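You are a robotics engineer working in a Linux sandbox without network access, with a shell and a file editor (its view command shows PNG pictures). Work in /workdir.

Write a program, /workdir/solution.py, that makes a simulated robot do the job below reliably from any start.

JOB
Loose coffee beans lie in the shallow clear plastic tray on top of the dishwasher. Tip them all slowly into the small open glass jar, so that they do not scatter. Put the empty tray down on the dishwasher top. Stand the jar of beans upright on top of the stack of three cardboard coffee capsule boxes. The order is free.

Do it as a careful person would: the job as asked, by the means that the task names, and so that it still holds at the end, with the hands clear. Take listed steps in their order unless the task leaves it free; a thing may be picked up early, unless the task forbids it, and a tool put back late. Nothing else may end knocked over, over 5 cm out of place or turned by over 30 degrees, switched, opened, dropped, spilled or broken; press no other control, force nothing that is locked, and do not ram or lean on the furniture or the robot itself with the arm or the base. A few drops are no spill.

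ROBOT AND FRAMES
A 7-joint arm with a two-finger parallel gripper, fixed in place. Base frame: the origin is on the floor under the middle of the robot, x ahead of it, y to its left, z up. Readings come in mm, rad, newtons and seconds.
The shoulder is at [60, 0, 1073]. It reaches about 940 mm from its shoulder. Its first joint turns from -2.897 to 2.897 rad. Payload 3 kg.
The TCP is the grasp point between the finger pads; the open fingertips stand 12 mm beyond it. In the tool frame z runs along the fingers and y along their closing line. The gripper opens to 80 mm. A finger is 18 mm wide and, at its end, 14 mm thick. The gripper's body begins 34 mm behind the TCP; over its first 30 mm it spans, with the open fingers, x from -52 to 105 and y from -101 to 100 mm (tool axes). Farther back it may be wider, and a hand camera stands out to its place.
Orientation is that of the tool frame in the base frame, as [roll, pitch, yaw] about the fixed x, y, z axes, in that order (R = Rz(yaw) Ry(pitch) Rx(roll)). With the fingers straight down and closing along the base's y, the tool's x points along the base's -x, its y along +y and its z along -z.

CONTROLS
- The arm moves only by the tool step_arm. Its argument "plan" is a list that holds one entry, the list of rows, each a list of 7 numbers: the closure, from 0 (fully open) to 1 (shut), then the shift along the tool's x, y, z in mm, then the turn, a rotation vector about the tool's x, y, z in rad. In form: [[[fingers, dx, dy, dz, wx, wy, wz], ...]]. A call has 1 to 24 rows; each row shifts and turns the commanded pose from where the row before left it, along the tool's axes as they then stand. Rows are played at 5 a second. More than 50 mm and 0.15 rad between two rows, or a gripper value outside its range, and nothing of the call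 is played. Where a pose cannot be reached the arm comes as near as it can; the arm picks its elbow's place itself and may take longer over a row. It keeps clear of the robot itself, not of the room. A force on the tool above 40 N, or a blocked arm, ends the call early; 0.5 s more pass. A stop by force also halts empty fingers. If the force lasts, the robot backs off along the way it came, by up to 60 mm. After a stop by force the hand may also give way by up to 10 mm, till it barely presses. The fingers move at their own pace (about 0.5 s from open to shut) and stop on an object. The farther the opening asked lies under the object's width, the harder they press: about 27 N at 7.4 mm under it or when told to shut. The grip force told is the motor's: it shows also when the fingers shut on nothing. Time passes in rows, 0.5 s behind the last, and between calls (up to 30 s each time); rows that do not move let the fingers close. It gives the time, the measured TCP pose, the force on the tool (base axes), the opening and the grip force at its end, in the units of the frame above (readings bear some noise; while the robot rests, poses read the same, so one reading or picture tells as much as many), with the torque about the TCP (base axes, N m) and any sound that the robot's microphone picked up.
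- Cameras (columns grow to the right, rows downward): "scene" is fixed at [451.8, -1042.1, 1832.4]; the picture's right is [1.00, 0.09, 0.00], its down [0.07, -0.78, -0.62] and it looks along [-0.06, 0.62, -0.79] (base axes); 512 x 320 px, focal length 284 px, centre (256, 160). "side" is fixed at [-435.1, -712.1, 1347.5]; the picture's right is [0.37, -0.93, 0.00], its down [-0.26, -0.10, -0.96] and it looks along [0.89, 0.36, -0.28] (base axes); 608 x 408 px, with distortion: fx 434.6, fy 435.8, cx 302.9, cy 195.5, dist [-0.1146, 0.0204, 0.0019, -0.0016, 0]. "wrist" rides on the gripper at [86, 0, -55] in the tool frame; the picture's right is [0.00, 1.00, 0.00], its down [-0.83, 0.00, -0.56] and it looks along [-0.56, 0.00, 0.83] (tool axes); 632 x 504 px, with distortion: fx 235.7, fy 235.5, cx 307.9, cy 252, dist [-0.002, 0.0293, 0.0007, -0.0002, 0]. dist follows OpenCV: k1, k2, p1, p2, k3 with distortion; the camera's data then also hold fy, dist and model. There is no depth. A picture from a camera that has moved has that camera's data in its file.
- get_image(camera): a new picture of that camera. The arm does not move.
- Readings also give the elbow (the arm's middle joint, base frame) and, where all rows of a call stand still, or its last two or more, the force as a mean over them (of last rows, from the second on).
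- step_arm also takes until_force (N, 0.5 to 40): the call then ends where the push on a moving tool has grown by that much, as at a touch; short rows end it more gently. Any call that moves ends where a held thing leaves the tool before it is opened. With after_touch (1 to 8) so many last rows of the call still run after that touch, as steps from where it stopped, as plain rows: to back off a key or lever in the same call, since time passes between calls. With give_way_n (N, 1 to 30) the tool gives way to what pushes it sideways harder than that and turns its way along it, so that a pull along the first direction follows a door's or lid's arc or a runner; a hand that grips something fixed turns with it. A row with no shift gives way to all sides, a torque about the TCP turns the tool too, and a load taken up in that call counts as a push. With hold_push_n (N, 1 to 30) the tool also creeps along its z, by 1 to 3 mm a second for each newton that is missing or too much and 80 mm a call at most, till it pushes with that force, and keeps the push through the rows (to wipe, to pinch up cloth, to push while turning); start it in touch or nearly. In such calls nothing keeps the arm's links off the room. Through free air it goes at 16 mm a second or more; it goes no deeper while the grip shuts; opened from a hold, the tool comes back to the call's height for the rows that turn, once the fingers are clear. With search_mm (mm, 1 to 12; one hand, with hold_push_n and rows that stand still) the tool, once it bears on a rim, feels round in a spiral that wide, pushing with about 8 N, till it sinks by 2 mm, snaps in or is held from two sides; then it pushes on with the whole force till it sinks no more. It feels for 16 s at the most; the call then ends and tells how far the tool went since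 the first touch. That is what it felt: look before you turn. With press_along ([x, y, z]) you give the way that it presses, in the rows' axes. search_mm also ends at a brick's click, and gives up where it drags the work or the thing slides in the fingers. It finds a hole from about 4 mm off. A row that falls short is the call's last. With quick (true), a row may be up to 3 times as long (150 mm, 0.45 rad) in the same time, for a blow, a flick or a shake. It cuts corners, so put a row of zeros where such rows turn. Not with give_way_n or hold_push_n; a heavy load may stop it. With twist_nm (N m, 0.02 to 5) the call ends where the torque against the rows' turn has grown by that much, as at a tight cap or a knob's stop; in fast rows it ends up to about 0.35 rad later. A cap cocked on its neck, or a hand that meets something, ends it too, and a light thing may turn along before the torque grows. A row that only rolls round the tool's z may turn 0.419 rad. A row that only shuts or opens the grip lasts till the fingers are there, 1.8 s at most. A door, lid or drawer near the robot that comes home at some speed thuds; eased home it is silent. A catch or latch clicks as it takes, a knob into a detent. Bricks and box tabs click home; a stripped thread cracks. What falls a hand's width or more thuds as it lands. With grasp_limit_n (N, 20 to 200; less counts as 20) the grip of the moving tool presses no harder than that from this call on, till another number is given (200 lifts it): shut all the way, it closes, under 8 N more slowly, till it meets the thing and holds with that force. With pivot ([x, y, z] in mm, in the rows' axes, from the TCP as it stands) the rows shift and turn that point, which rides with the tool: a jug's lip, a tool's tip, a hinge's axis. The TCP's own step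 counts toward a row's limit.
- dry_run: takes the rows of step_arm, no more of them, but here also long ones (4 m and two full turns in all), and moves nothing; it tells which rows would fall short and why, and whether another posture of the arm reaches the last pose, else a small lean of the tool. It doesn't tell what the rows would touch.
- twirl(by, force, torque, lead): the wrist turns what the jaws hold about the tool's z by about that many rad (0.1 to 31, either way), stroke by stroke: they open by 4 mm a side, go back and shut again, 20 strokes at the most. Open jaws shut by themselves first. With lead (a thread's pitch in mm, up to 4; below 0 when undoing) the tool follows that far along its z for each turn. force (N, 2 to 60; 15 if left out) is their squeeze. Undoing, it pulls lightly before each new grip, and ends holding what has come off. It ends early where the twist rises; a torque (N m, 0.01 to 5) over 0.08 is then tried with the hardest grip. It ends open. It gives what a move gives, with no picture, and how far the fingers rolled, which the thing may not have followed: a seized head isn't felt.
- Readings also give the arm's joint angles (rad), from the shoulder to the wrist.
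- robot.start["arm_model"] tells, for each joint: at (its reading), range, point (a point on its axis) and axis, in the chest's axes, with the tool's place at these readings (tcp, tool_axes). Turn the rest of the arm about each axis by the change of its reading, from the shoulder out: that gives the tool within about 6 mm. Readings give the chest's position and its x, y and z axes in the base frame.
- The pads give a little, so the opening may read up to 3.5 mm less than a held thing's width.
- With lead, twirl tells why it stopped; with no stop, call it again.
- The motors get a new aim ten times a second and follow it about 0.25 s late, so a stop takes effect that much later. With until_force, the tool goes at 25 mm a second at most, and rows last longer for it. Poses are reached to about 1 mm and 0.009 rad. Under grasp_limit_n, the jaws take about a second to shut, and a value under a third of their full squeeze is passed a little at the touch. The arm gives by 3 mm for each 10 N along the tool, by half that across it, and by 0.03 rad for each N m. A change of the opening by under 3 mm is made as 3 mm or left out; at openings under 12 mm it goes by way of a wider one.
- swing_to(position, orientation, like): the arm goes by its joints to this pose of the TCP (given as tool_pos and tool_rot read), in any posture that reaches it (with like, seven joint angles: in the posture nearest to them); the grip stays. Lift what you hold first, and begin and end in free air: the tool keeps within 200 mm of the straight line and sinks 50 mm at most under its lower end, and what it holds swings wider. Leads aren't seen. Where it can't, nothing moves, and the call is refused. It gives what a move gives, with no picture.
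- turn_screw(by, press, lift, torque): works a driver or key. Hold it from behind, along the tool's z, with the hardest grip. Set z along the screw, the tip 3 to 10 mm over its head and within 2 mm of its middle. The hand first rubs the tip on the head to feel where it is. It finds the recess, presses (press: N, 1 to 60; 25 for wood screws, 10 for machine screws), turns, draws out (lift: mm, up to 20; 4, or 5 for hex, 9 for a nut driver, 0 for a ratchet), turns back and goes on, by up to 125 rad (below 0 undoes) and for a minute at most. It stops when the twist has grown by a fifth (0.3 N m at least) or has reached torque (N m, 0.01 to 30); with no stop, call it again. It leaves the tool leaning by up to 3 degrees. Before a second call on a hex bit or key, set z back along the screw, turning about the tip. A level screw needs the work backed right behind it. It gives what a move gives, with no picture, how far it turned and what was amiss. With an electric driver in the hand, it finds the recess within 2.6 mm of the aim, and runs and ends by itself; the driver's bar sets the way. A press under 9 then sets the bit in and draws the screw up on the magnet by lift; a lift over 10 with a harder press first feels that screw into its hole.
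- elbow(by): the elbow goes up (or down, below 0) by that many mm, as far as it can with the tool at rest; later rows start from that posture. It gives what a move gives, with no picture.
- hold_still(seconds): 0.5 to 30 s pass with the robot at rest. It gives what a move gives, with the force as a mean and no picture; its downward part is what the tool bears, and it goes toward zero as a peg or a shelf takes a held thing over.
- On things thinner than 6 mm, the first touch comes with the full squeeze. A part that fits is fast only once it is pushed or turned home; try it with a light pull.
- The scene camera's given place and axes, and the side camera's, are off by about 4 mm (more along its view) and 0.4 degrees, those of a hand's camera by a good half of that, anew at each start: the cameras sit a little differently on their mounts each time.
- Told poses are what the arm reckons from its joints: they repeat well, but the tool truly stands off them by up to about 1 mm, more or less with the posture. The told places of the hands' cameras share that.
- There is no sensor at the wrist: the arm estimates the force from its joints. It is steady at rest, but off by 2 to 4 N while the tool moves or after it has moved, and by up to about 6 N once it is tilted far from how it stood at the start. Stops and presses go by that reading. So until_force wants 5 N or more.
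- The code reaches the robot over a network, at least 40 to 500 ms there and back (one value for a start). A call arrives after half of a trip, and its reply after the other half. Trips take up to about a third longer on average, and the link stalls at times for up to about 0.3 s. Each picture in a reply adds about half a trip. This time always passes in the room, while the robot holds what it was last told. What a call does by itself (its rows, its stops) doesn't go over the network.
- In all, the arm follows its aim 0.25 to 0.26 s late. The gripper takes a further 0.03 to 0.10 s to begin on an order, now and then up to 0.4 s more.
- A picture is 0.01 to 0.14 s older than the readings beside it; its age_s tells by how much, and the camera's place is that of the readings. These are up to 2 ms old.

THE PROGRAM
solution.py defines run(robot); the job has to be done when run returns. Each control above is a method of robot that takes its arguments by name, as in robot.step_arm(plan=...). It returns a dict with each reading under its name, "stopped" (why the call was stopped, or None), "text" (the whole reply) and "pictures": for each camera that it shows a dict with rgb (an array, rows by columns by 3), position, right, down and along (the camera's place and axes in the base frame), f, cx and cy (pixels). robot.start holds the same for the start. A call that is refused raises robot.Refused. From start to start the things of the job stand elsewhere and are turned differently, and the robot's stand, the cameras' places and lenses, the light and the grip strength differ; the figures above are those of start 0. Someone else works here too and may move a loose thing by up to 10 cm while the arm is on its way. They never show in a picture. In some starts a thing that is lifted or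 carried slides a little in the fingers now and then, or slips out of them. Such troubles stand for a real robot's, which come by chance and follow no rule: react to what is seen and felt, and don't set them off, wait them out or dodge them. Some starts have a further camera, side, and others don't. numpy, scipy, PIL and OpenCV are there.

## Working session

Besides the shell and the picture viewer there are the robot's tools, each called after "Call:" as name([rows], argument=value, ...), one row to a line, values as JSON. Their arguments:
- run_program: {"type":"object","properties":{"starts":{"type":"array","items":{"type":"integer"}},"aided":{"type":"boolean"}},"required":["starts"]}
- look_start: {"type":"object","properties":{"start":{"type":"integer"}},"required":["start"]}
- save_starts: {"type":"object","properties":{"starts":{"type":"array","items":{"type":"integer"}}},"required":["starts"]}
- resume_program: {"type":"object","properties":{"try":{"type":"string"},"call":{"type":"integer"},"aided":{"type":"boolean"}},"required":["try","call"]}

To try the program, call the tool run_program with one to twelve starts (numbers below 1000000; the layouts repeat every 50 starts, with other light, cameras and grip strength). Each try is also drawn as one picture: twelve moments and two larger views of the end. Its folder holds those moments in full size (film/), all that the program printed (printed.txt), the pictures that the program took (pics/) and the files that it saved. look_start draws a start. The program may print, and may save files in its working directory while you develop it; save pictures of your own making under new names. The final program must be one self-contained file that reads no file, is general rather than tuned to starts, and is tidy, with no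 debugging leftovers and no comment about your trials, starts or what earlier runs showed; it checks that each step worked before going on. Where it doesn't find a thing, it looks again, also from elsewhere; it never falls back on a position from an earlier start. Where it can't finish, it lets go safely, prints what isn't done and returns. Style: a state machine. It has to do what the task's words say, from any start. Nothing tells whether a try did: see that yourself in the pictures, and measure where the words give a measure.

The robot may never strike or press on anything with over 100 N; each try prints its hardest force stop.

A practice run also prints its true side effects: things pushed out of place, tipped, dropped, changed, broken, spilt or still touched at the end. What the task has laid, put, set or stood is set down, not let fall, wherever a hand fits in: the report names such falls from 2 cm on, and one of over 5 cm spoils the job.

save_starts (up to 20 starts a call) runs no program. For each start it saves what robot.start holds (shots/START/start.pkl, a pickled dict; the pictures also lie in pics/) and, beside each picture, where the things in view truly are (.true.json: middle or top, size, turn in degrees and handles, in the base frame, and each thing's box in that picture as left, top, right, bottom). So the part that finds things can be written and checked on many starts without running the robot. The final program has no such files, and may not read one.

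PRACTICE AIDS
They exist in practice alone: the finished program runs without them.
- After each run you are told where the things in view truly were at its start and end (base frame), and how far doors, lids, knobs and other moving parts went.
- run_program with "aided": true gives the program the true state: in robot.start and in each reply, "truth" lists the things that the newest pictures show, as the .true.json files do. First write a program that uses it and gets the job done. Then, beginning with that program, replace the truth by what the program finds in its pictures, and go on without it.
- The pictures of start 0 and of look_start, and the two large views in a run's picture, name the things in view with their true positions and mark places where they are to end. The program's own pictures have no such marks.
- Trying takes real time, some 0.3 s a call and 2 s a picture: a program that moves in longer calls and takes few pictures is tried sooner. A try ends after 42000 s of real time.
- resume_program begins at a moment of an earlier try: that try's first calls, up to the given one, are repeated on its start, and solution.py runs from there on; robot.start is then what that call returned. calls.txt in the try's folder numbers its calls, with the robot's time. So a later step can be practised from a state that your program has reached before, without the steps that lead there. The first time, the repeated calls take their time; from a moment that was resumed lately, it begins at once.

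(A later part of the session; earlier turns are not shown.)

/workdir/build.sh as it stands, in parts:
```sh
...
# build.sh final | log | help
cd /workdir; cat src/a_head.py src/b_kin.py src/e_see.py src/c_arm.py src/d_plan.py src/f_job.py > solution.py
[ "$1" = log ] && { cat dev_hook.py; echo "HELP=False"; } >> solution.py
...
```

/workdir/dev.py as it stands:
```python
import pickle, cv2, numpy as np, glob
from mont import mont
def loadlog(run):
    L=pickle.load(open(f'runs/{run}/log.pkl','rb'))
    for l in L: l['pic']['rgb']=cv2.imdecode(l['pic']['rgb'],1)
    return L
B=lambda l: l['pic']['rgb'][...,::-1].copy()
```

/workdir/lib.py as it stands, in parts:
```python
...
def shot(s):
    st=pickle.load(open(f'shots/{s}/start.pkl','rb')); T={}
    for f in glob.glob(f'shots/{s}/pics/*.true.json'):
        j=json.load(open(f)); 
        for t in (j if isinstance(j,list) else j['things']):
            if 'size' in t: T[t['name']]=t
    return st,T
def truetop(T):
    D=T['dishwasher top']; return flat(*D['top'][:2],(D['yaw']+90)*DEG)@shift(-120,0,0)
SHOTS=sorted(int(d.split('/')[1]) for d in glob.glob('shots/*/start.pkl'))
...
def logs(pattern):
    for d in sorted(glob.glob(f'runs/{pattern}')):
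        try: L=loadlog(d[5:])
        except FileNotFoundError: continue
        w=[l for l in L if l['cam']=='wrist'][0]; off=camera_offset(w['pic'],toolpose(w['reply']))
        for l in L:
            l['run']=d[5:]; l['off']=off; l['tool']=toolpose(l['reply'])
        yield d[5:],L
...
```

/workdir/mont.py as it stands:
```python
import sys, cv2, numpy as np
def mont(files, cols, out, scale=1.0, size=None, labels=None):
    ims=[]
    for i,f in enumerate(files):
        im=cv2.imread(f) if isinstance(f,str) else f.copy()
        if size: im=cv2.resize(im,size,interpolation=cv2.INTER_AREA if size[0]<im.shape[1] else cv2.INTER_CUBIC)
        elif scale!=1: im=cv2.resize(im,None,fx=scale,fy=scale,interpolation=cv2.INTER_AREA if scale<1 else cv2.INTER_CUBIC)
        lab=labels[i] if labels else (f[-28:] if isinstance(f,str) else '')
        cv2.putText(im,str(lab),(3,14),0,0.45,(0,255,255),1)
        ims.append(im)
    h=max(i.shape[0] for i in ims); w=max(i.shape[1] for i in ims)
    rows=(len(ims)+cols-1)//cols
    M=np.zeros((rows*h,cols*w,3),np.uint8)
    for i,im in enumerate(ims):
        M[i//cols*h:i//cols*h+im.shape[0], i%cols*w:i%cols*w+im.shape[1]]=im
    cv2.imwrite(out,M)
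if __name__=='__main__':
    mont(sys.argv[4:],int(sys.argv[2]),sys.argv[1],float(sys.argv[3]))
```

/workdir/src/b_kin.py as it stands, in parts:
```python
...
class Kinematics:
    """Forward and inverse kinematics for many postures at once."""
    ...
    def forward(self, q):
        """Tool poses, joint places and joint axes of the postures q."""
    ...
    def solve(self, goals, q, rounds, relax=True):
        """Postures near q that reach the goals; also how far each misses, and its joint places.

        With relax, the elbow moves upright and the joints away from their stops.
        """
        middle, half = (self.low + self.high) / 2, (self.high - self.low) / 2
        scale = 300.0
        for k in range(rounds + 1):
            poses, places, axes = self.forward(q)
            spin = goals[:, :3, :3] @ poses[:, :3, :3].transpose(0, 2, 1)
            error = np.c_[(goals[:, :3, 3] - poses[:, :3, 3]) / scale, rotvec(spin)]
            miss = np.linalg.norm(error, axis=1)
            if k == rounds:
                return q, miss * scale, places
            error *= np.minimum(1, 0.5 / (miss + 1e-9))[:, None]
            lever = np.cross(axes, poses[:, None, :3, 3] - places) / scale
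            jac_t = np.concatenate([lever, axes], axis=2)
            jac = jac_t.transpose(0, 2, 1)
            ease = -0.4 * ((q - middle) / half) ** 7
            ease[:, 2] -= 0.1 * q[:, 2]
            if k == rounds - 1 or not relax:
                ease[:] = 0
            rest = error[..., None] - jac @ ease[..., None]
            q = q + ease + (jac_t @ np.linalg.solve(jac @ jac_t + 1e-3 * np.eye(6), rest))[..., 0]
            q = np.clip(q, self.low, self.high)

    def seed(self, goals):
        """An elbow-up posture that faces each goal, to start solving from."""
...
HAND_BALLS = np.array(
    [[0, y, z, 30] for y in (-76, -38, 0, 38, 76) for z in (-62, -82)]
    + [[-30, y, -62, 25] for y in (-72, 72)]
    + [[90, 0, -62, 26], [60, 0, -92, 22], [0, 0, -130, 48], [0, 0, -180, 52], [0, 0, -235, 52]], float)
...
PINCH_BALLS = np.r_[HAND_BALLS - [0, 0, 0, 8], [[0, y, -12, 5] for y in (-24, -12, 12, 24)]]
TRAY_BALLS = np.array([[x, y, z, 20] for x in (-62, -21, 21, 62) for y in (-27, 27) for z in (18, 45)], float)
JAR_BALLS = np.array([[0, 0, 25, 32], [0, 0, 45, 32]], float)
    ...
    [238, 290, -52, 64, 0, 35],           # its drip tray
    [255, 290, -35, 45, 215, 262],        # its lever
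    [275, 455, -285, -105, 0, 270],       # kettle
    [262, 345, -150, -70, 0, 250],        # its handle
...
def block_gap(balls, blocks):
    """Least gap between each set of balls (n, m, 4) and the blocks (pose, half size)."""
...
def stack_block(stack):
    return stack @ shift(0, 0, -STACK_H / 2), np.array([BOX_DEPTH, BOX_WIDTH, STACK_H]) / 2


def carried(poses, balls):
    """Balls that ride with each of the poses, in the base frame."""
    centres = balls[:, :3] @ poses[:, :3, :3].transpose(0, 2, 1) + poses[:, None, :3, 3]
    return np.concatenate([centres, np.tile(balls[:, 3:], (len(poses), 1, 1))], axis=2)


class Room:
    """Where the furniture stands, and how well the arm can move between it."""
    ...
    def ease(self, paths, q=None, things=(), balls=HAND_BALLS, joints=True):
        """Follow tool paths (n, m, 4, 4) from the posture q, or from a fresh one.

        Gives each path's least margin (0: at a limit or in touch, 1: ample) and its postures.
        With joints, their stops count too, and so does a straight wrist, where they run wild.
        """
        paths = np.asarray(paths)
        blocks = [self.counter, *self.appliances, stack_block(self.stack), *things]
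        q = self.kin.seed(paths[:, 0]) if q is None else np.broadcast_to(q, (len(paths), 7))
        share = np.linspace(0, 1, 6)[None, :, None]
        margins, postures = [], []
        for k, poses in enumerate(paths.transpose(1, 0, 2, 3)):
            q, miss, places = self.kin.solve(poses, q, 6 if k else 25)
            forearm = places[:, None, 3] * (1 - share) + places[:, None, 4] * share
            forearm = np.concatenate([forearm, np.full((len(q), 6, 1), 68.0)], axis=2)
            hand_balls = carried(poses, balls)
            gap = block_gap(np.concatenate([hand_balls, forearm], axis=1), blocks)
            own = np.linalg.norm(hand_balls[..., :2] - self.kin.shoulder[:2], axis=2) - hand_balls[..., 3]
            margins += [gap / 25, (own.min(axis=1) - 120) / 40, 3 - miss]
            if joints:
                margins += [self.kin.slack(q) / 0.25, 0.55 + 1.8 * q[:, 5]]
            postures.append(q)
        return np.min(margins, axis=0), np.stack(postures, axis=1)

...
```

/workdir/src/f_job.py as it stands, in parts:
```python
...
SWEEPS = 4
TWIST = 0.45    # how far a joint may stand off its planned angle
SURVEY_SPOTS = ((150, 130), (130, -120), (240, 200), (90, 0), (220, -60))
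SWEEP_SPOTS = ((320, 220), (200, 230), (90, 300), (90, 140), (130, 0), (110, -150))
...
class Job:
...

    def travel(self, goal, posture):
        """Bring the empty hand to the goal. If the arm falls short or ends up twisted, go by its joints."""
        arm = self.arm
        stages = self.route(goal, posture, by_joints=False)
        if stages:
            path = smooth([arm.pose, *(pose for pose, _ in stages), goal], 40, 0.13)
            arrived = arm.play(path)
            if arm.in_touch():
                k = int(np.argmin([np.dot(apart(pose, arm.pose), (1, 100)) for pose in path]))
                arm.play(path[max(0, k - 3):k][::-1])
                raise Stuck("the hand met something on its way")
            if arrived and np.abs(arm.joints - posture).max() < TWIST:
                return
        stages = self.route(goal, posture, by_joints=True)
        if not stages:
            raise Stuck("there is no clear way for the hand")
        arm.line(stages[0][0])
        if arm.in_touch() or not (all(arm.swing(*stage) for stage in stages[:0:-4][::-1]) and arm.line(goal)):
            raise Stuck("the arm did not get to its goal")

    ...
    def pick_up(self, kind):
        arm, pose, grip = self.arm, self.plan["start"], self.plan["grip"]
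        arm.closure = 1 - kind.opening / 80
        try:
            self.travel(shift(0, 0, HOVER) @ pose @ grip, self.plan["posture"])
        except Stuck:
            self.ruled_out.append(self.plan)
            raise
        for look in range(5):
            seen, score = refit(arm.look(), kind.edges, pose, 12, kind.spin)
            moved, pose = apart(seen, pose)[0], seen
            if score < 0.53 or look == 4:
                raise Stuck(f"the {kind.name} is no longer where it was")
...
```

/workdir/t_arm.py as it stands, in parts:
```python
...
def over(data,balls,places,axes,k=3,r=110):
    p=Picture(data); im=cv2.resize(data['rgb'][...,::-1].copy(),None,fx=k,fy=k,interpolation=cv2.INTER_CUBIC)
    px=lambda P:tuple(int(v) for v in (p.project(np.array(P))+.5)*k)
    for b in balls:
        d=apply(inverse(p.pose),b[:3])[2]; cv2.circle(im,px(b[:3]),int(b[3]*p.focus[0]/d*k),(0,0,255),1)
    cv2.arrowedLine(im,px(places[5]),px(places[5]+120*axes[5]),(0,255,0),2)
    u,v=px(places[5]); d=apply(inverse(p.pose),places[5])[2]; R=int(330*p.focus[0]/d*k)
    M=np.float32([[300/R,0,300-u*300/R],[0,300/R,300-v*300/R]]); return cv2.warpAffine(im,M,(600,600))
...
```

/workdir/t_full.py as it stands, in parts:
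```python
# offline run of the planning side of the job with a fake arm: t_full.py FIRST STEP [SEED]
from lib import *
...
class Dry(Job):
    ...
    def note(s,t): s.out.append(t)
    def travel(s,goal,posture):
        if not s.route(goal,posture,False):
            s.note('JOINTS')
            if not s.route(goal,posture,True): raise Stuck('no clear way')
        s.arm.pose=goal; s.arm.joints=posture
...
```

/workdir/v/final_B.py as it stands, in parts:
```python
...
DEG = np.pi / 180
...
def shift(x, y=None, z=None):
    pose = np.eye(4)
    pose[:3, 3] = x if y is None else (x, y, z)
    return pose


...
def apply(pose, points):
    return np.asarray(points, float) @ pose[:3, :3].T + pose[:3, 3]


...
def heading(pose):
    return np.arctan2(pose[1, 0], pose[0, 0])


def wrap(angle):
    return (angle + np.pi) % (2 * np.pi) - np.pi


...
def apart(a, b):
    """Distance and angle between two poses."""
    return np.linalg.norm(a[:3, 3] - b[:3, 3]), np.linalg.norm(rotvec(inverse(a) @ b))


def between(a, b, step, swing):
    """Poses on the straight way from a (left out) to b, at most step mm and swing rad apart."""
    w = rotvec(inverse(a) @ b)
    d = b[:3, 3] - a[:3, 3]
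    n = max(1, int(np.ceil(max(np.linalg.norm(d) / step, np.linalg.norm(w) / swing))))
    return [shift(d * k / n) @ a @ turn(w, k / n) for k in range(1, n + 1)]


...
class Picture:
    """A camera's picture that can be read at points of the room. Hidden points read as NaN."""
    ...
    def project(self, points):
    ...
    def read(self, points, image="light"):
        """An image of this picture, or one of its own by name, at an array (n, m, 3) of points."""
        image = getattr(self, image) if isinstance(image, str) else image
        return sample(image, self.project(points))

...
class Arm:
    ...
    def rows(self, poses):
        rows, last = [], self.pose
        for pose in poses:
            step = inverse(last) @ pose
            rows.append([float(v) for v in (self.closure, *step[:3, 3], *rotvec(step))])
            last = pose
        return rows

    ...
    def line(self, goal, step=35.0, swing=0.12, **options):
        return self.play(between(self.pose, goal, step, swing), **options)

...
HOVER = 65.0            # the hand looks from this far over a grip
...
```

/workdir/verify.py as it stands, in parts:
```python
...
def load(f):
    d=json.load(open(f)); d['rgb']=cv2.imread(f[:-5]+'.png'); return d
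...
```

View /workdir/v/arm.png

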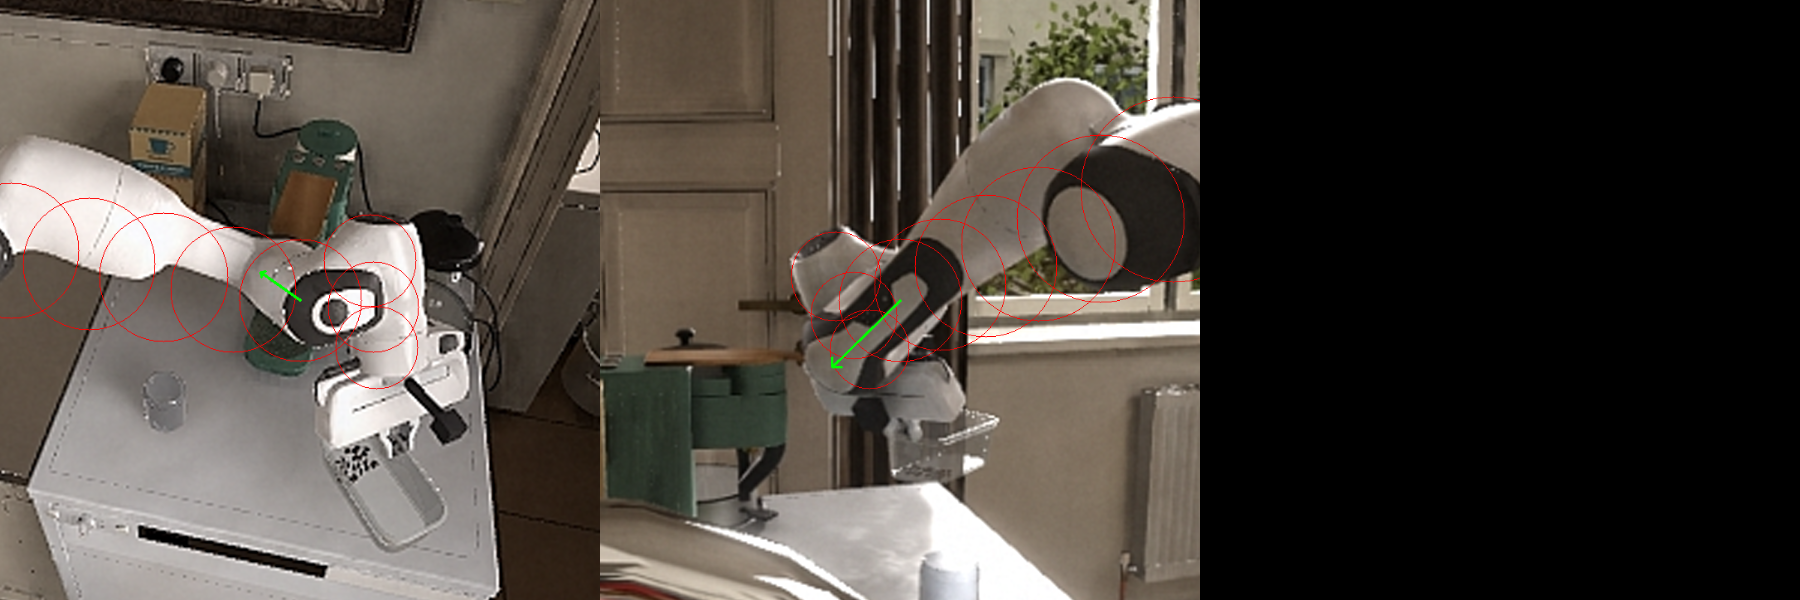

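```bash
cd /workdir && python3 - <<'E'
p='src/b_kin.py'; s=open(p).read()
s=s.replace('''        """Postures near q that reach the goals; also how far each misses, and its joint places.
''','''        """Postures near q that reach the goals; also how far each misses, and its forearm's frame.
''')
s=s.replace("""                return q, miss * scale, places
""","""                poses[:, :3] = np.stack([axes[:, 4], axes[:, 5], np.cross(axes[:, 4], axes[:, 5]), places[:, 4]], 2)
                return q, miss * scale, poses
""")
s=s.replace("""TRAY_BALLS = ""","""# The forearm's frame lies in the wrist, with x along the forearm and y along the wrist's hinge.
FOREARM_BALLS = np.array([[x, 0, 0, 66] for x in (-380, -320, -260, -200)] + [[-140, 45, 0, 58], [0, 0, 0, 64]]
                         + [[x, 76, 0, 58] for x in (-90, -45, 0)], float)
TRAY_BALLS = """)
s=s.replace("""        share = np.linspace(0, 1, 6)[None, :, None]
""","")
s=s.replace("""            q, miss, places = self.kin.solve(poses, q, 6 if k else 25)
            forearm = places[:, None, 3] * (1 - share) + places[:, None, 4] * share
            forearm = np.concatenate([forearm, np.full((len(q), 6, 1), 68.0)], axis=2)
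            hand_balls = carried(poses, balls)
            gap = block_gap(np.concatenate([hand_balls, forearm], axis=1), blocks)
""","""            q, miss, forearms = self.kin.solve(poses, q, 6 if k else 25)
            hand_balls = carried(poses, balls)
            gap = block_gap(np.concatenate([hand_balls, carried(forearms, FOREARM_BALLS)], axis=1), blocks)
""")
open(p,'w').write(s)
E
cat > t_arm2.py <<'E'
from t_arm import *
def model(kin,q):
    q=np.array([q]); poses,places,axes=kin.forward(q); f=kin.solve(poses,q,0)[2]
    return np.r_[carried(f,FOREARM_BALLS)[0],carried(poses,HAND_BALLS)[0]],places[0],axes[0]
def blocks(im,data,room,k):
    p=Picture(data)
    for pose,half in [*room.appliances[:5],stack_block(room.stack)]:
        c=np.array([[x,y,z] for x in (-1,1) for y in (-1,1) for z in (-1,1)]); P=(p.project(apply(pose,c*half))+.5)*k
        for i in range(8):
            for j in range(i):
                if np.abs(c[i]-c[j]).sum()==2: cv2.line(im,tuple(P[i].astype(int).tolist()),tuple(P[j].astype(int).tolist()),(255,255,0),1)
if __name__=='__main__':
    r,pics=pickle.load(open('runs/032_start308/state.pkl','rb')); st,T=shot(8); kin=Kinematics(st); room=Room(kin,truetop(T))
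    b,pl,ax=model(kin,r['joint angles']); print(block_gap(b[:,None],room.appliances))
    ims=[over(pics[c],b,pl,ax) for c in ('scene','side')]
    n=0
    for s in SHOTS:
        st,T=shot(s); room=Room(Kinematics(st),truetop(T))
        if 'side' not in st['pictures']: continue
        d=st['pictures']['side']; p=Picture(d); c=apply(room.top,[330,0,180]); way=wrap(np.arctan2(*(c-p.pose[:3,3])[1::-1])-heading(room.top))/DEG; dist=np.linalg.norm(c-p.pose[:3,3])
        if 60<abs(way)<120 and n<4:
            n+=1; k=4; im=cv2.resize(d['rgb'][...,::-1].copy(),None,fx=k,fy=k,interpolation=cv2.INTER_CUBIC); blocks(im,d,room,k); u,v=p.project(c)*k; R=260*p.focus[0]/dist*k
            ims.append(cv2.warpAffine(im,np.float32([[300/R,0,300-u*300/R],[0,300/R,300-v*300/R]]),(600,600))); print(s,way,dist)
    mont(ims,3,'v/arm.png')
E
python3 t_arm2.py; grep -h -A12 '"capsule lid"' shots/2/pics/*.true.json | head -30; python3 - <<'E'
from lib import *
for s in (2,7,4):
    st,T=shot(s); top=truetop(T)
    for f in glob.glob(f'shots/{s}/pics/*.true.json'):
        j=json.load(open(f))
        for t in (j if isinstance(j,list) else j['things']):
            if 'lid' in t['name'] or 'machine' in t['name']: print(s,t)
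E
```

```text
[308.89 253.67 200.52 150.97  84.61  50.89  27.76   5.06  -5.8   76.5   67.4   88.27  78.5  108.57  99.47 131.1  122.01 153.64 143.74  57.95 136.34 176.9
 143.9   59.65  36.12  36.93]
1 63.45750748403158 895.82758943895
5 -90.90333387472609 992.4028516686154
8 61.15733986458794 889.9807245103682
13 -93.70919778806335 1050.3403162784907
7 {'name': 'coffee machine plug', 'centre': [795.0, -249.0, 1121.0], 'size': [38.0, 38.0, 46.0], 'yaw': -90.0, 'tilt': 90, 'foot_top_z': [1102.0, 1140.0], 'box': [246, 306, 266, 332]}
7 {'name': 'capsule lid', 'centre': [500.0, -492.0, 1099.0], 'handles': [[425.0, -482.0, 1100.0]], 'moves': 'turns', 'axis': [0.13, 0.99, 0.0], 'pivot': [575.0, -502.0, 1100.0], 'now': -0.0, 'shut_open': [0.0, 85.0], 'box': [-24, 80, 100, 223]}
7 {'name': 'coffee machine plug', 'centre': [795.0, -249.0, 1121.0], 'size': [38.0, 38.0, 46.0], 'yaw': -90.0, 'tilt': 90, 'foot_top_z': [1102.0, 1140.0], 'box': [287, 148, 299, 157]}
7 {'name': 'capsule lid', 'centre': [500.0, -492.0, 1099.0], 'handles': [[425.0, -482.0, 1100.0]], 'moves': 'turns', 'axis': [0.13, 0.99, 0.0], 'pivot': [575.0, -502.0, 1100.0], 'now': -0.0, 'shut_open': [0.0, 85.0], 'box': [350, 173, 381, 190]}
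7 {'name': 'coffee machine plug', 'centre': [795.0, -249.0, 1121.0], 'size': [38.0, 38.0, 46.0], 'yaw': -90.0, 'tilt': 90, 'foot_top_z': [1102.0, 1140.0], 'box': [342, 96, 353, 109]}
7 {'name': 'capsule lid', 'centre': [500.0, -492.0, 1099.0], 'handles': [[425.0, -482.0, 1100.0]], 'moves': 'turns', 'axis': [0.13, 0.99, 0.0], 'pivot': [575.0, -502.0, 1100.0], 'now': -0.0, 'shut_open': [0.0, 85.0], 'box': [294, 161, 346, 188]}
```

View /workdir/v/arm.png

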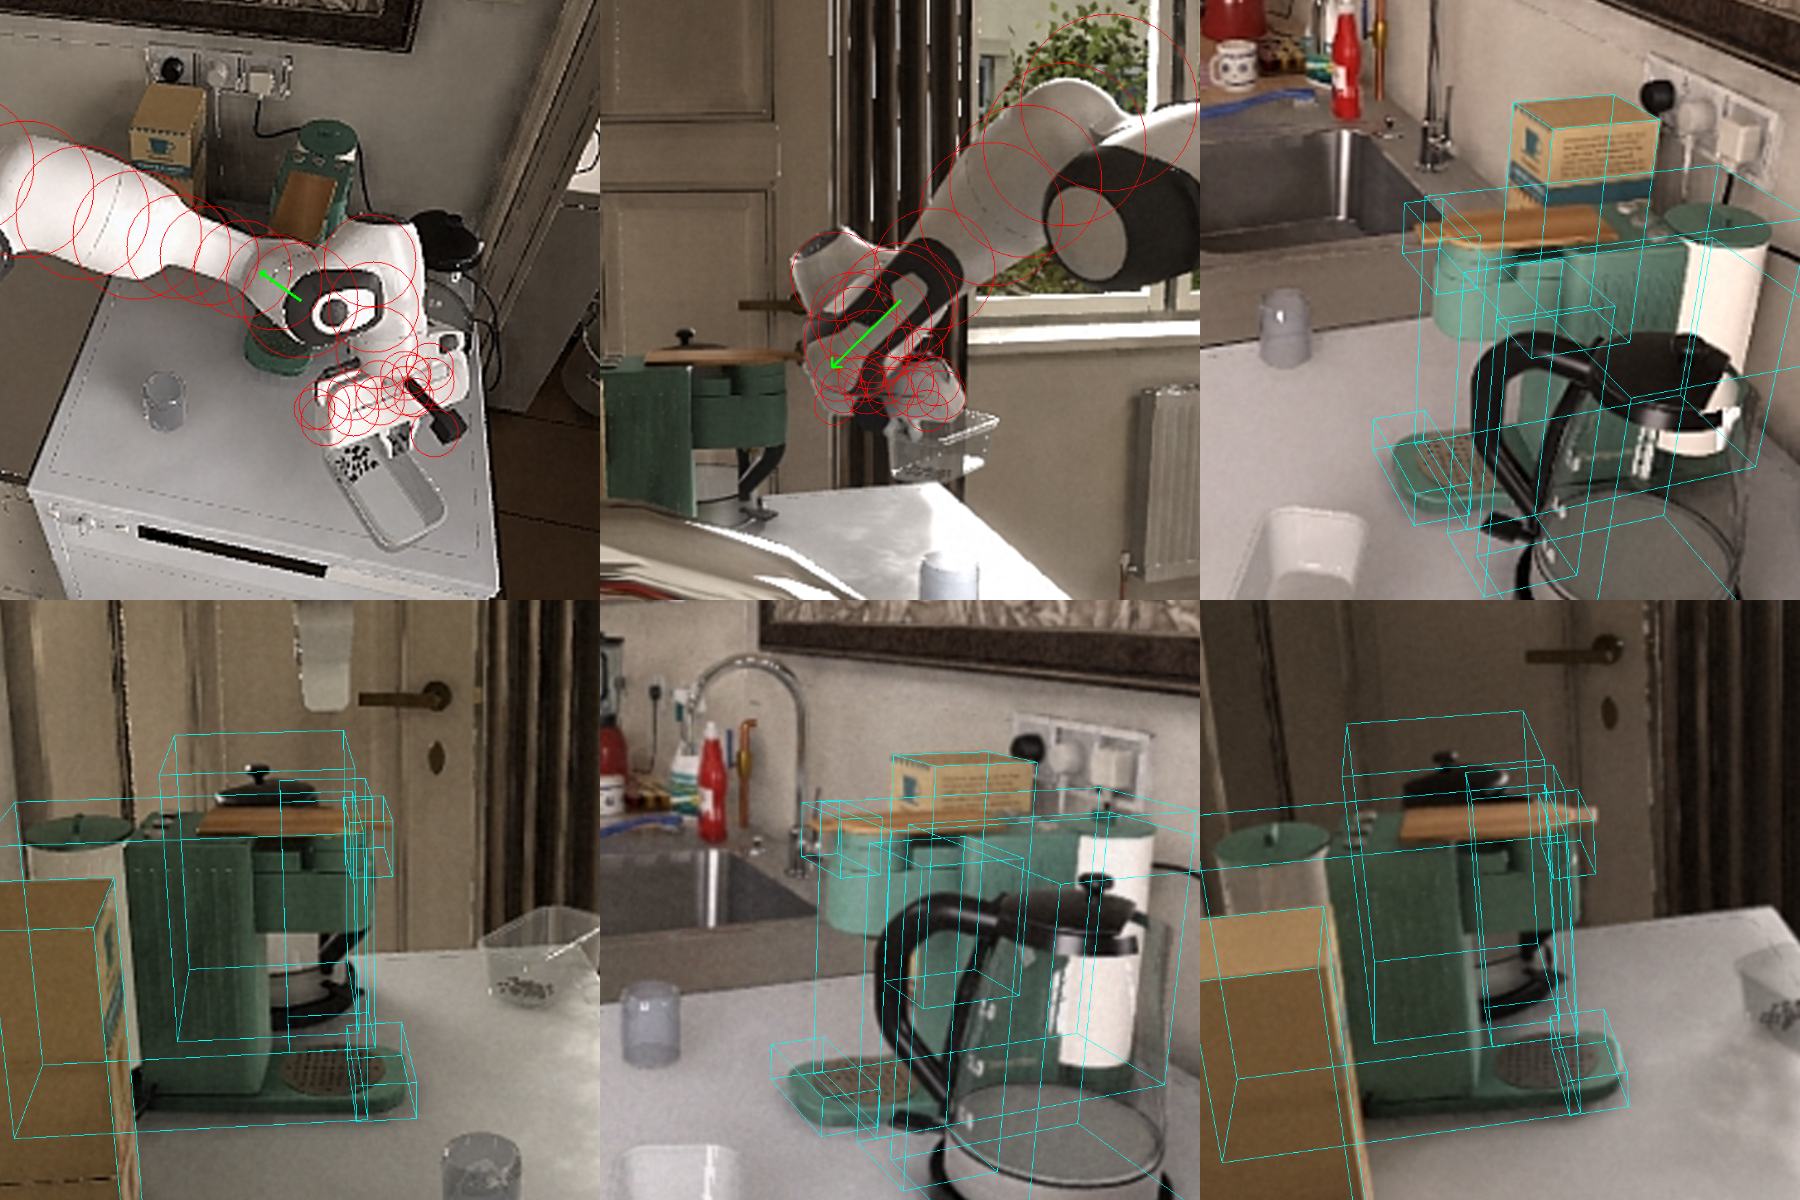

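```bash
cd /workdir && cat dev_hook.py | head -60; cat > t_null.py <<'E'
from lib import *
E_={}
for run,L in logs('027_*'):
    st,T=shot(int(run.split('start')[1])%50); kin=Kinematics(st); W=[l for l in L if l['cam']=='wrist']
    held=[l['reply']['grip_force']>8 for l in W]; q={}
    for i in range(1,len(W)):
        a,b=W[i-1],W[i]
        if not(held[i] and held[i-1]) or apart(a['tool'],b['tool'])[0]>230: q={}; continue
        if not q: q={m:np.array([a['reply']['joint angles']]) for m in (True,False)}; row=[]
        real=np.array(b['reply']['joint angles']); out=[]
        for m in (True,False):
            for p in between(a['tool'],b['tool'],15,.05): q[m],miss,f=kin.solve(p[None],q[m],3,relax=m)
            fr=kin.solve(b['tool'][None],real[None],3,relax=False)[2]
            e=np.linalg.norm(apply(f[0],[0,76,0])-apply(fr[0],[0,76,0])); E_.setdefault(m,[]).append(e); out.append('%.2f(%d)'%(q[m][0,2],e))
        if run[-2:] in('81','83','88'): print(run,i,'real q3 %.2f'%real[2],'relax',out[0],'free',out[1])
for m,e in E_.items(): print(m,np.percentile(e,[50,75,90,97,100]))
E
python3 t_null.py
```

```text
# ======== development only
import pickle, sys, traceback
class Spy:
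    def __init__(s,robot):
        s.r=robot; s.start=robot.start; s.Refused=robot.Refused; s.T={}; s.log=[]; s.n=0; s.job=None; s.reply=robot.start; s.note(robot.start); s.notes=[]
        for c,p in robot.start['pictures'].items(): s.keep(c,p,'start')
    def tag(s):
        f=sys._getframe(); names=[]
        while f:
            if isinstance(f.f_locals.get('self'),Job) and f.f_code.co_name not in('run','__init__'): names.append(f.f_code.co_name+(str(f.f_locals.get('tilt','')) if f.f_code.co_name=='pour' else ''))
            f=f.f_back
        return '/'.join(names[::-1])
    def keep(s,c,p,tag):
        q=dict(p); q['rgb']=cv2.imencode('.png',p['rgb'])[1]; j=s.job
        s.log.append(dict(name=tag,cam=c,pic=q,truth=dict(s.T),reply={k:s.reply.get(k) for k in ('tool_pos','tool_rot','finger_gap','joint angles','time_s','grip_force','contact_force')},call=s.n,
            load=j and j.load and j.load.name,grip=j and j.grip,plangrip=j and j.plan and j.plan['grip'],places=j and {k.name:v for k,v in j.places.items()},top=j and j.room and j.room.top))
    def note(s,r):
        for t in r.get('truth') or []:
            if 'size' in t: s.T[t['name']]=t
    def __getattr__(s,k):
        def f(**kw):
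            r=getattr(s.r,k)(**kw); s.n+=1; s.note(r); tag=s.tag()
            if 'tool_pos' in r: s.reply=r
            s.notes.append((s.n,k,tag,{a:b for a,b in r.items() if a not in('pictures','text','truth')}))
            if r.get('stopped') and 'as was asked' not in r['stopped']: print(' stop',s.n,tag,r['stopped'][:60])
            for c,p in r.get('pictures',{}).items(): s.keep(c,p,tag)
            return r
        return f
def true_pose(kind):
    t=SPY.T['food box' if kind in(TRAY,TRAY_EDGES) else 'yoghurt jar']; h=t['size'][2]/2
    return t,h
def run(robot):
    global SPY,fit_held,refit
    SPY=spy=Spy(robot)
    if spy.T:
        real_held,real=fit_held,refit
        def fit_held(picture,kind,tool,grip):
            P,sc=real_held(picture,kind,tool,grip); t,h=true_pose(kind); d=np.linalg.norm(np.array(t['centre'])-apply(P,[0,0,30 if kind is FALLEN else h]))
            if d>5 or sc<0.27: print(' ?held',spy.n,spy.tag(),'%.2f %.1f'%(sc,d))
            return P,sc
        def refit(picture,lines,pose,reach,spin=0.0,least=0.3):
            seen,score=real(picture,lines,pose,reach,spin,least); t,h=true_pose(lines)
            if lines is FALLEN_EDGES: print(' fallen',spy.n,spy.tag(),'%.2f'%score,np.round(seen[:2,3]-t['centre'][:2]),t['tilt']); return seen,score
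            P=flat(*t['centre'][:2],heading(pose),t['centre'][2]-h)
            there=apart(P,pose)[0]<reach*1.3 and t['tilt']<5
            if there and (score<(0.45 if 'pour8' in spy.tag() else 0.6) or apart(P,seen)[0]>4) or not there and score>0.45: print(' ?',spy.n,spy.tag(),there,'%.2f %.1f'%(score,apart(P,seen)[0]))
            return seen,score
    try:
        spy.job=Job(spy); spy.job.run()
    except Exception: print(traceback.format_exc()[-600:])
    finally:
        pickle.dump(spy.log,open('log.pkl','wb')); pickle.dump(spy.notes,open('notes.pkl','wb'))
027_start81 11 real q3 -0.36 relax -0.18(3) free -0.34(0)
027_start81 12 real q3 -0.29 relax -0.02(6) free -0.27(0)
027_start81 13 real q3 -0.20 relax 0.04(4) free -0.17(0)
027_start81 14 real q3 -0.10 relax 0.07(0) free -0.06(0)
027_start81 15 real q3 0.06 relax 0.07(0) free 0.05(0)
027_start81 16 real q3 0.09 relax 0.06(0) free 0.09(0)
027_start81 17 real q3 -0.14 relax -0.13(0) free -0.14(0)
027_start81 18 real q3 -0.38 relax -0.21(3) free -0.37(0)
027_start81 19 real q3 -0.54 relax -0.18(1) free -0.52(0)
027_start81 20 real q3 -0.57 relax -0.14(7) free -0.55(0)
027_start81 21 real q3 -0.55 relax -0.09(14) free -0.54(0)
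027_start81 22 real q3 -0.51 relax -0.06(19) free -0.51(0)
027_start81 23 real q3 -0.48 relax -0.03(21) free -0.48(0)
027_start81 24 real q3 -0.45 relax -0.02(23) free -0.46(0)
027_start81 25 real q3 -0.40 relax 0.01(27) free -0.42(1)
027_start81 27 real q3 -0.04 relax -0.04(0) free -0.01(0)
027_start81 28 real q3 -0.22 relax -0.11(0) free -0.18(0)
027_start81 29 real q3 -0.25 relax -0.06(6) free -0.21(1)
027_start81 30 real q3 -0.28 relax -0.10(10) free -0.27(0)
027_start81 39 real q3 0.09 relax 0.09(0) free 0.12(0)
027_start81 40 real q3 0.09 relax 0.08(0) free 0.12(0)
027_start83 11 real q3 0.24 relax 0.28(8) free 0.24(0)
027_start83 19 real q3 0.73 relax 0.75(2) free 0.72(1)
027_start83 20 real q3 0.29 relax 0.09(7) free 0.29(0)
027_start83 21 real q3 0.34 relax 0.08(3) free 0.36(0)
027_start83 22 real q3 0.62 relax 0.18(12) free 0.62(0)
027_start83 23 real q3 0.80 relax 0.16(4) free 0.79(0)
027_start83 24 real q3 0.56 relax -0.04(11) free 0.58(0)
027_start83 25 real q3 0.36 relax -0.13(4) free 0.39(0)
027_start83 26 real q3 0.25 relax -0.13(3) free 0.30(0)
027_start83 27 real q3 0.29 relax -0.09(8) free 0.27(0)
027_start83 28 real q3 0.28 relax -0.05(10) free 0.26(0)
027_start83 29 real q3 0.28 relax -0.03(11) free 0.26(0)
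027_start83 30 real q3 0.28 relax -0.00(12) free 0.27(0)
027_start83 31 real q3 0.29 relax 0.02(13) free 0.27(0)
027_start83 32 real q3 0.30 relax 0.05(13) free 0.29(0)
027_start83 34 real q3 0.65 relax 0.27(7) free 0.65(0)
027_start83 35 real q3 0.43 relax -0.03(0) free 0.48(0)
027_start83 36 real q3 0.38 relax -0.06(10) free 0.38(0)
027_start83 37 real q3 0.26 relax -0.10(11) free 0.28(0)
027_start88 11 real q3 0.84 relax 0.78(5) free 0.81(2)
027_start88 12 real q3 0.53 relax 0.11(13) free 0.52(0)
027_start88 13 real q3 0.46 relax -0.01(12) free 0.43(0)
027_start88 14 real q3 0.36 relax -0.03(11) free 0.36(0)
027_start88 15 real q3 0.33 relax -0.04(12) free 0.31(0)
027_start88 16 real q3 0.28 relax -0.04(10) free 0.28(0)
027_start88 17 real q3 0.28 relax -0.03(9) free 0.26(0)
027_start88 18 real q3 0.27 relax -0.02(4) free 0.26(0)
027_start88 19 real q3 0.33 relax 0.04(1) free 0.33(0)
027_start88 20 real q3 0.40 relax 0.07(2) free 0.42(0)
027_start88 21 real q3 0.43 relax 0.05(4) free 0.46(0)
027_start88 22 real q3 0.48 relax 0.00(7) free 0.47(0)
027_start88 23 real q3 0.47 relax -0.04(8) free 0.46(0)
027_start88 24 real q3 0.46 relax -0.07(9) free 0.45(0)
027_start88 25 real q3 0.43 relax -0.13(11) free 0.43(0)
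027_start88 26 real q3 0.38 relax -0.22(14) free 0.39(0)
027_start88 28 real q3 0.26 relax 0.15(3) free 0.27(0)
027_start88 29 real q3 0.22 relax 0.07(5) free 0.25(1)
027_start88 30 real q3 0.25 relax 0.05(7) free 0.25(0)
027_start88 39 real q3 -0.19 relax -0.09(0) free -0.21(0)
027_start88 40 real q3 -0.19 relax -0.08(2) free -0.19(0)
027_start88 41 real q3 -0.13 relax 0.01(1) free -0.12(0)
027_start88 42 real q3 -0.08 relax 0.06(3) free -0.08(0)
027_start88 43 real q3 -0.08 relax 0.06(4) free -0.08(0)
True [ 2.32  7.86 13.14 23.8  38.01]
False [0.27 0.61 1.09 1.77 2.64]
```

```bash
cd /workdir && python3 - <<'E'
p='src/b_kin.py'; s=open(p).read()
s=s.replace("""        With relax, the elbow moves upright and the joints away from their stops.
""","""        With relax, the elbow moves upright and the joints away from their stops.
        Without it the joints move as little as they can, as the arm's own do when it follows rows.
""")
s=s.replace("""        q = self.kin.seed(paths[:, 0]) if q is None else np.broadcast_to(q, (len(paths), 7))
""","""        if q is None:
            q = self.kin.solve(paths[:, 0], self.kin.seed(paths[:, 0]), 25)[0]
        q = np.broadcast_to(q, (len(paths), 7))
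""")
s=s.replace("""        for k, poses in enumerate(paths.transpose(1, 0, 2, 3)):
            q, miss, forearms = self.kin.solve(poses, q, 6 if k else 25)
""","""        for poses in paths.transpose(1, 0, 2, 3):
            q, miss, forearms = self.kin.solve(poses, q, 6, relax=False)
""")
s=s.replace("""    [255, 290, -35, 45, 215, 262],        # its lever
""","""    [266, 290, -40, 52, 140, 258],        # its head
    [251, 290, -30, 45, 230, 262],        # its lever
""")
open(p,'w').write(s)
p='src/f_job.py'; s=open(p).read()
s=s.replace("def travel(self, goal, posture):","def travel(self, goal, posture, twist=0.45):")
s=s.replace('''        """Bring the empty hand to the goal. If the arm falls short or ends up twisted, go by its joints."""''','''        """Bring the empty hand to the goal. If it falls short or a joint ends over twist off, go by the joints."""''')
s=s.replace("< TWIST:","< twist:")
s=s.replace("TWIST = 0.45    # how far a joint may stand off its planned angle\n","")
s=s.replace('''self.travel(shift(0, 0, HOVER) @ pose @ grip, self.plan["posture"])''','''self.travel(shift(0, 0, HOVER) @ pose @ grip, self.plan["posture"], twist=0.12)''')
open(p,'w').write(s)
p='t_full.py'; s=open(p).read()
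s=s.replace("def travel(s,goal,posture):","def travel(s,goal,posture,twist=0):")
open(p,'w').write(s)
E
export OMP_NUM_THREADS=1 OPENBLAS_NUM_THREADS=1; (timeout 570 python3 t_full.py 0 2 > v/full0c.txt 2>&1 &) ; timeout 570 python3 t_full.py 1 2 > v/full1c.txt 2>&1; while pgrep -f t_full.py >/dev/null; do sleep 3; done; cat v/full0c.txt v/full1c.txt | sed 's/ ->(505,223)//'
```

```text
0 jar(51,200) tray(120,-133) tray 0.67/0.17 j3 0.0 h88 ->(130,-30) jar 0.70/0.34 p10 j3 -0.5 h22 13s
2 jar(225,194) tray(83,-143) jar 0.92/0.92 p0 j3 0.0 h22 ->(150,170) tray 1.01/0.90 j3 -0.0 h22 ->(105,-100) jar 0.70/0.35 p10 j3 -0.1 h22 22s
4 jar(78,121) tray(93,-154) tray 1.46/0.93 j3 -0.0 h88 ->(105,-100) jar 0.63/-0.03 p18 j3 -0.1 h22 7s
6 jar(30,8) tray(106,-131) jar 0.92/0.92 p0 j3 -0.1 h22 ->(75,120) tray 1.25/0.81 j3 -0.0 h88 ->(130,-100) jar 0.92/0.92 p0 j3 -0.0 h22 23s
8 jar(147,145) tray(72,-205) tray 0.85/0.35 j3 -0.1 h88 ->(130,-100) jar 0.92/0.92 p0 j3 -0.0 h22 10s
10 jar(68,-30) tray(84,-184) jar 0.92/0.92 p0 j3 0.0 h22 ->(75,60) tray 1.57/0.95 j3 -0.0 h88 ->(105,-170) jar 0.92/0.92 p0 j3 -0.0 h22 20s
12 jar(166,146) tray(73,-115) jar 0.92/0.92 p0 j3 0.1 h22 ->(150,170) tray 1.03/0.92 j3 -0.0 h22 ->(105,-100) jar 0.70/0.35 p10 j3 -0.1 h22 25s
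14 jar(45,19) tray(55,-140) tray 1.10/0.66 j3 -0.0 h88 ->(130,-170) jar 0.92/0.92 p0 j3 -0.0 h22 11s
16 jar(150,195) tray(67,-239) tray 1.57/0.78 j3 -0.1 h88 ->(105,-30) jar 0.92/0.92 p0 j3 -0.0 h22 11s
18 jar(126,100) tray(80,-64) JOINTS tray 0.78/-0.25 j3 1.2 h88 ->(105,-170) jar 0.70/0.35 p10 j3 0.0 h22 10s
20 jar(209,192) tray(123,-79) jar 0.92/0.92 p0 j3 0.1 h22 ->(110,120) tray 0.91/0.76 j3 -0.0 h22 ->(105,-100) jar 0.92/0.92 p0 j3 -0.0 h22 23s
22 jar(213,188) tray(69,-101) jar 0.92/0.92 p0 j3 0.2 h22 ->(150,170) tray 1.34/1.22 j3 -0.0 h22 ->(105,-100) jar 0.79/0.16 p18 j3 -0.1 h22 25s
24 jar(88,230) tray(74,-235) tray 1.16/0.63 j3 -0.1 h88 ->(130,-30) jar 0.64/0.01 p18 j3 -0.3 h22 8s
26 jar(230,154) tray(76,-156) jar 0.92/0.92 p0 j3 0.0 h22 ->(150,170) tray 1.30/1.19 j3 -0.0 h22 ->(105,-100) jar 0.70/0.35 p10 j3 0.0 h22 23s
28 jar(89,100) tray(84,-59) tray 0.59/0.46 j3 -0.0 h22 ->(105,-100) jar 0.57/0.17 p10 j3 -0.0 h22 16s
30 jar(35,146) tray(72,-158) tray 0.99/0.41 j3 -0.1 h88 ->(105,-100) jar 0.92/0.92 p0 j3 -0.0 h22 10s
32 jar(168,196) tray(108,-206) tray 1.04/0.43 j3 -0.0 h88 ->(105,-30) jar 0.75/0.12 p18 j3 -0.1 h22 6s
34 jar(209,261) tray(92,-40) tray 1.03/0.52 j3 -0.0 h88 ->(105,50) jar 0.92/0.92 p0 j3 -0.0 h22 9s
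36 jar(61,261) tray(90,-197) tray 0.91/0.36 j3 0.4 h88 ->(105,50) jar 0.76/0.13 p18 j3 0.0 h22 8s
38 jar(154,234) tray(65,-101) jar 0.92/0.92 p0 j3 -0.0 h22 ->(75,170) tray 1.05/0.44 j3 -0.3 h88 ->(105,-100) jar 0.63/-0.03 p18 j3 -0.1 h22 22s
40 jar(179,166) tray(66,-30) jar 0.92/0.92 p0 j3 0.0 h22 ->(150,170) tray 1.09/1.05 j3 -0.0 h22 ->(105,-100) jar 0.70/0.35 p10 j3 -0.1 h22 23s
42 jar(58,33) tray(66,-93) jar 0.92/0.92 p0 j3 -0.0 h22 ->(150,170) tray 1.06/0.94 j3 -0.0 h22 ->(105,-100) jar 0.70/0.35 p10 j3 -0.1 h22 22s
44 jar(52,184) tray(71,-184) tray 1.12/0.52 j3 -0.2 h88 ->(105,-30) jar 0.86/0.86 p0 j3 -0.0 h22 11s
46 jar(72,128) tray(58,-55) tray 1.03/0.60 j3 0.0 h88 ->(105,-100) jar 0.92/0.92 p0 j3 -0.0 h22 10s
48 jar(138,99) tray(60,-54) jar 0.92/0.92 p0 j3 0.0 h22 ->(150,170) tray 1.39/1.35 j3 -0.0 h22 ->(105,-100) jar 0.79/0.16 p18 j3 -0.1 h22 22s
1 jar(197,259) tray(107,-148) tray 1.26/0.68 j3 -0.1 h88 ->(105,50) jar 0.70/0.35 p10 j3 -0.1 h22 8s
3 jar(161,181) tray(69,-83) tray 1.47/1.30 j3 -0.0 h22 ->(105,-30) jar 0.82/-0.11 p25 j3 0.0 h22 6s
5 jar(212,235) tray(66,-196) tray 1.02/0.87 j3 -0.0 h22 ->(105,50) jar 0.70/0.35 p10 j3 -0.1 h22 7s
7 jar(154,265) tray(53,-102) jar 0.98/0.63 p10 j3 -0.0 h22 ->(110,60) tray 0.69/0.68 j3 -0.0 h22 ->(105,-170) jar 0.92/0.92 p0 j3 -0.0 h22 32s
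9 jar(113,116) tray(77,-33) tray 1.17/1.07 j3 -0.0 h22 ->(105,-100) jar 0.67/0.32 p10 j3 -0.1 h22 6s
11 jar(99,82) tray(50,-153) tray 1.37/0.83 j3 -0.1 h88 ->(130,-170) jar 0.69/0.07 p18 j3 0.2 h22 5s
13 jar(46,228) tray(52,-1) jar 1.23/0.30 p25 j3 0.0 h22 ->(150,170) tray 0.51/0.29 j3 -0.0 h22 ->(105,-100) jar 0.92/0.92 p0 j3 -0.0 h22 21s
15 jar(29,40) tray(94,-235) tray 0.78/0.32 j3 -0.1 h88 ->(105,-170) jar 0.70/0.07 p18 j3 -0.0 h22 6s
17 jar(145,49) tray(118,-189) jar 0.92/0.92 p0 j3 -0.1 h22 ->(75,60) tray 0.73/0.26 j3 -0.0 h88 ->(105,-170) jar 0.92/0.92 p0 j3 -0.0 h22 18s
19 jar(187,177) tray(86,-55) jar 0.92/0.92 p0 j3 -0.0 h22 ->(110,120) tray 0.91/0.77 j3 -0.0 h22 ->(105,-100) jar 0.92/0.92 p0 j3 -0.0 h22 17s
21 jar(184,249) tray(135,40) tray 0.79/0.69 j3 -0.0 h22 ->(105,50) jar 0.70/0.35 p10 j3 -0.1 h22 6s
23 jar(55,199) tray(88,-79) jar 0.92/0.92 p0 j3 0.0 h22 ->(110,120) tray 0.90/0.74 j3 -0.0 h22 ->(105,-100) jar 0.92/0.92 p0 j3 -0.0 h22 18s
25 jar(144,45) tray(112,-235) jar 0.92/0.92 p0 j3 -0.0 h22 ->(75,60) tray 0.99/0.49 j3 -0.0 h88 ->(130,-170) jar 0.92/0.92 p0 j3 -0.0 h22 19s
27 jar(218,221) tray(88,-46) tray 0.66/0.21 j3 0.0 h88 ->(105,-170) jar 0.70/0.35 p10 j3 0.0 h22 10s
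29 jar(95,164) tray(71,-21) tray 1.01/0.58 j3 -0.0 h88 ->(130,-100) jar 0.70/0.35 p10 j3 -0.3 h22 7s
31 jar(26,94) tray(77,-18) tray 0.84/0.32 j3 -0.1 h88 ->(130,-170) jar 0.92/0.92 p0 j3 -0.0 h22 7s
33 jar(103,170) tray(74,-179) tray 0.85/0.17 j3 0.5 h88 ->(130,-170) jar 0.70/0.35 p10 j3 -0.3 h22 8s
35 jar(200,133) tray(83,-82) jar 0.92/0.92 p0 j3 -0.0 h22 ->(150,170) tray 1.27/1.15 j3 -0.2 h22 ->(105,-100) jar 0.70/0.35 p10 j3 0.0 h22 21s
37 jar(123,169) tray(128,-85) tray 0.92/0.85 j3 -0.0 h22 ->(105,-100) jar 0.70/0.35 p10 j3 -0.2 h22 9s
39 jar(104,201) tray(55,-21) jar 0.92/0.92 p0 j3 0.1 h22 ->(150,170) tray 0.78/0.75 j3 -0.0 h22 ->(105,-100) jar 0.92/0.92 p0 j3 -0.0 h22 19s
41 jar(61,11) tray(75,-118) jar 0.92/0.92 p0 j3 -0.0 h22 ->(150,170) tray 1.33/1.22 j3 -0.0 h22 ->(105,-100) jar 0.79/0.16 p18 j3 -0.1 h22 19s
43 jar(206,215) tray(69,-202) tray 1.23/0.62 j3 -0.0 h88 ->(130,-170) jar 0.82/0.19 p18 j3 -0.0 h22 5s
45 jar(141,87) tray(75,-174) tray 1.02/0.16 j3 0.0 h88 ->(130,-170) jar 0.70/0.20 p10 j3 -0.0 h22 6s
47 jar(142,-20) tray(109,-215) jar 0.92/0.92 p0 j3 -0.0 h22 ->(75,60) tray 1.08/0.62 j3 0.2 h88 ->(130,-170) jar 0.63/-0.03 p18 j3 0.1 h22 19s
49 jar(109,111) tray(55,-157) tray 1.19/0.69 j3 -0.0 h88 ->(130,-170) jar 0.68/0.06 p18 j3 0.0 h22 6s
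```

```bash
cd /workdir && cat runs/031_start306/calls.txt | awk '{printf "%s %s %s; ", $1,$2,$4}' | cut -c1-2500; python3 - <<'E'
import glob
from mont import mont
f=sorted(glob.glob('runs/031_start306/pics/*wrist.png')); print(len(f))
mont(f[14:34],5,'v/p306.png',0.6)
E
```

```text
1 0.4 get_image; 2 0.6 get_image; 3 0.8 get_image; 4 3.8 step_arm; 5 3.8 get_image; 6 6.8 step_arm; 7 6.9 get_image; 8 9.7 step_arm; 9 9.8 get_image; 10 16.0 step_arm; 11 16.1 get_image; 12 22.1 step_arm; 13 22.2 get_image; 14 28.6 step_arm; 15 34.0 step_arm; 16 34.8 step_arm; 17 34.9 get_image; 18 36.2 step_arm; 19 36.3 get_image; 20 36.8 dry_run; 21 40.0 step_arm; 22 40.1 get_image; 23 41.7 step_arm; 24 42.9 step_arm; 25 43.0 get_image; 26 46.2 step_arm; 27 46.3 get_image; 28 49.4 step_arm; 29 49.5 get_image; 30 52.6 step_arm; 31 52.7 get_image; 32 55.7 step_arm; 33 55.8 get_image; 34 58.9 step_arm; 35 59.0 get_image; 36 62.0 step_arm; 37 62.1 get_image; 38 65.2 step_arm; 39 65.2 get_image; 40 68.3 step_arm; 41 68.4 get_image; 42 71.6 step_arm; 43 71.7 get_image; 44 74.3 step_arm; 45 74.4 get_image; 46 77.8 step_arm; 47 77.9 get_image; 48 82.8 step_arm; 49 82.9 get_image; 50 86.6 step_arm; 51 86.7 get_image; 52 89.8 step_arm; 53 89.9 get_image; 54 93.0 step_arm; 55 93.0 get_image; 56 96.0 step_arm; 57 96.0 get_image; 58 102.4 step_arm; 59 102.5 get_image; 60 103.8 dry_run; 61 106.5 step_arm; 62 106.5 get_image; 63 109.9 step_arm; 64 110.0 get_image; 65 113.2 step_arm; 66 113.2 get_image; 67 116.5 step_arm; 68 116.6 get_image; 69 119.9 step_arm; 70 120.0 get_image; 71 123.3 step_arm; 72 123.4 get_image; 73 129.4 step_arm; 74 129.5 get_image; 75 131.6 step_arm; 76 133.2 step_arm; 77 133.2 get_image; 78 135.7 step_arm; 79 135.8 get_image; 80 138.4 step_arm; 81 138.5 get_image; 82 142.9 step_arm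; 83 143.0 get_image; 84 154.9 step_arm; 85 156.3 step_arm; 86 156.4 get_image; 87 157.3 step_arm; 88 157.4 get_image; 89 157.7 dry_run; 90 160.9 step_arm; 91 161.0 get_image; 92 163.0 step_arm; 93 164.2 step_arm; 94 164.2 get_image; 95 167.0 step_arm; 96 167.1 get_image; 97 170.0 step_arm; 98 170.1 get_image; 99 172.8 step_arm; 100 172.9 get_image; 101 175.5 step_arm; 102 175.6 get_image; 103 178.1 step_arm; 104 178.2 get_image; 105 181.6 step_arm; 106 181.7 get_image; 107 183.2 step_arm; 108 184.8 step_arm; 109 184.8 get_image; 110 187.7 step_arm; 111 187.8 get_image; 112 192.0 step_arm; 113 192.0 get_image; 114 193.8 step_arm; 115 193.9 get_image; 116 197.7 step_arm; 117 197.8 get_image; 118 200.1 step_arm; 119 200.2 get_image; 120 204.6 step_arm; 121 204.7 get_image; 122 206.9 step_arm; 123 206.9 get_image; 
57
```

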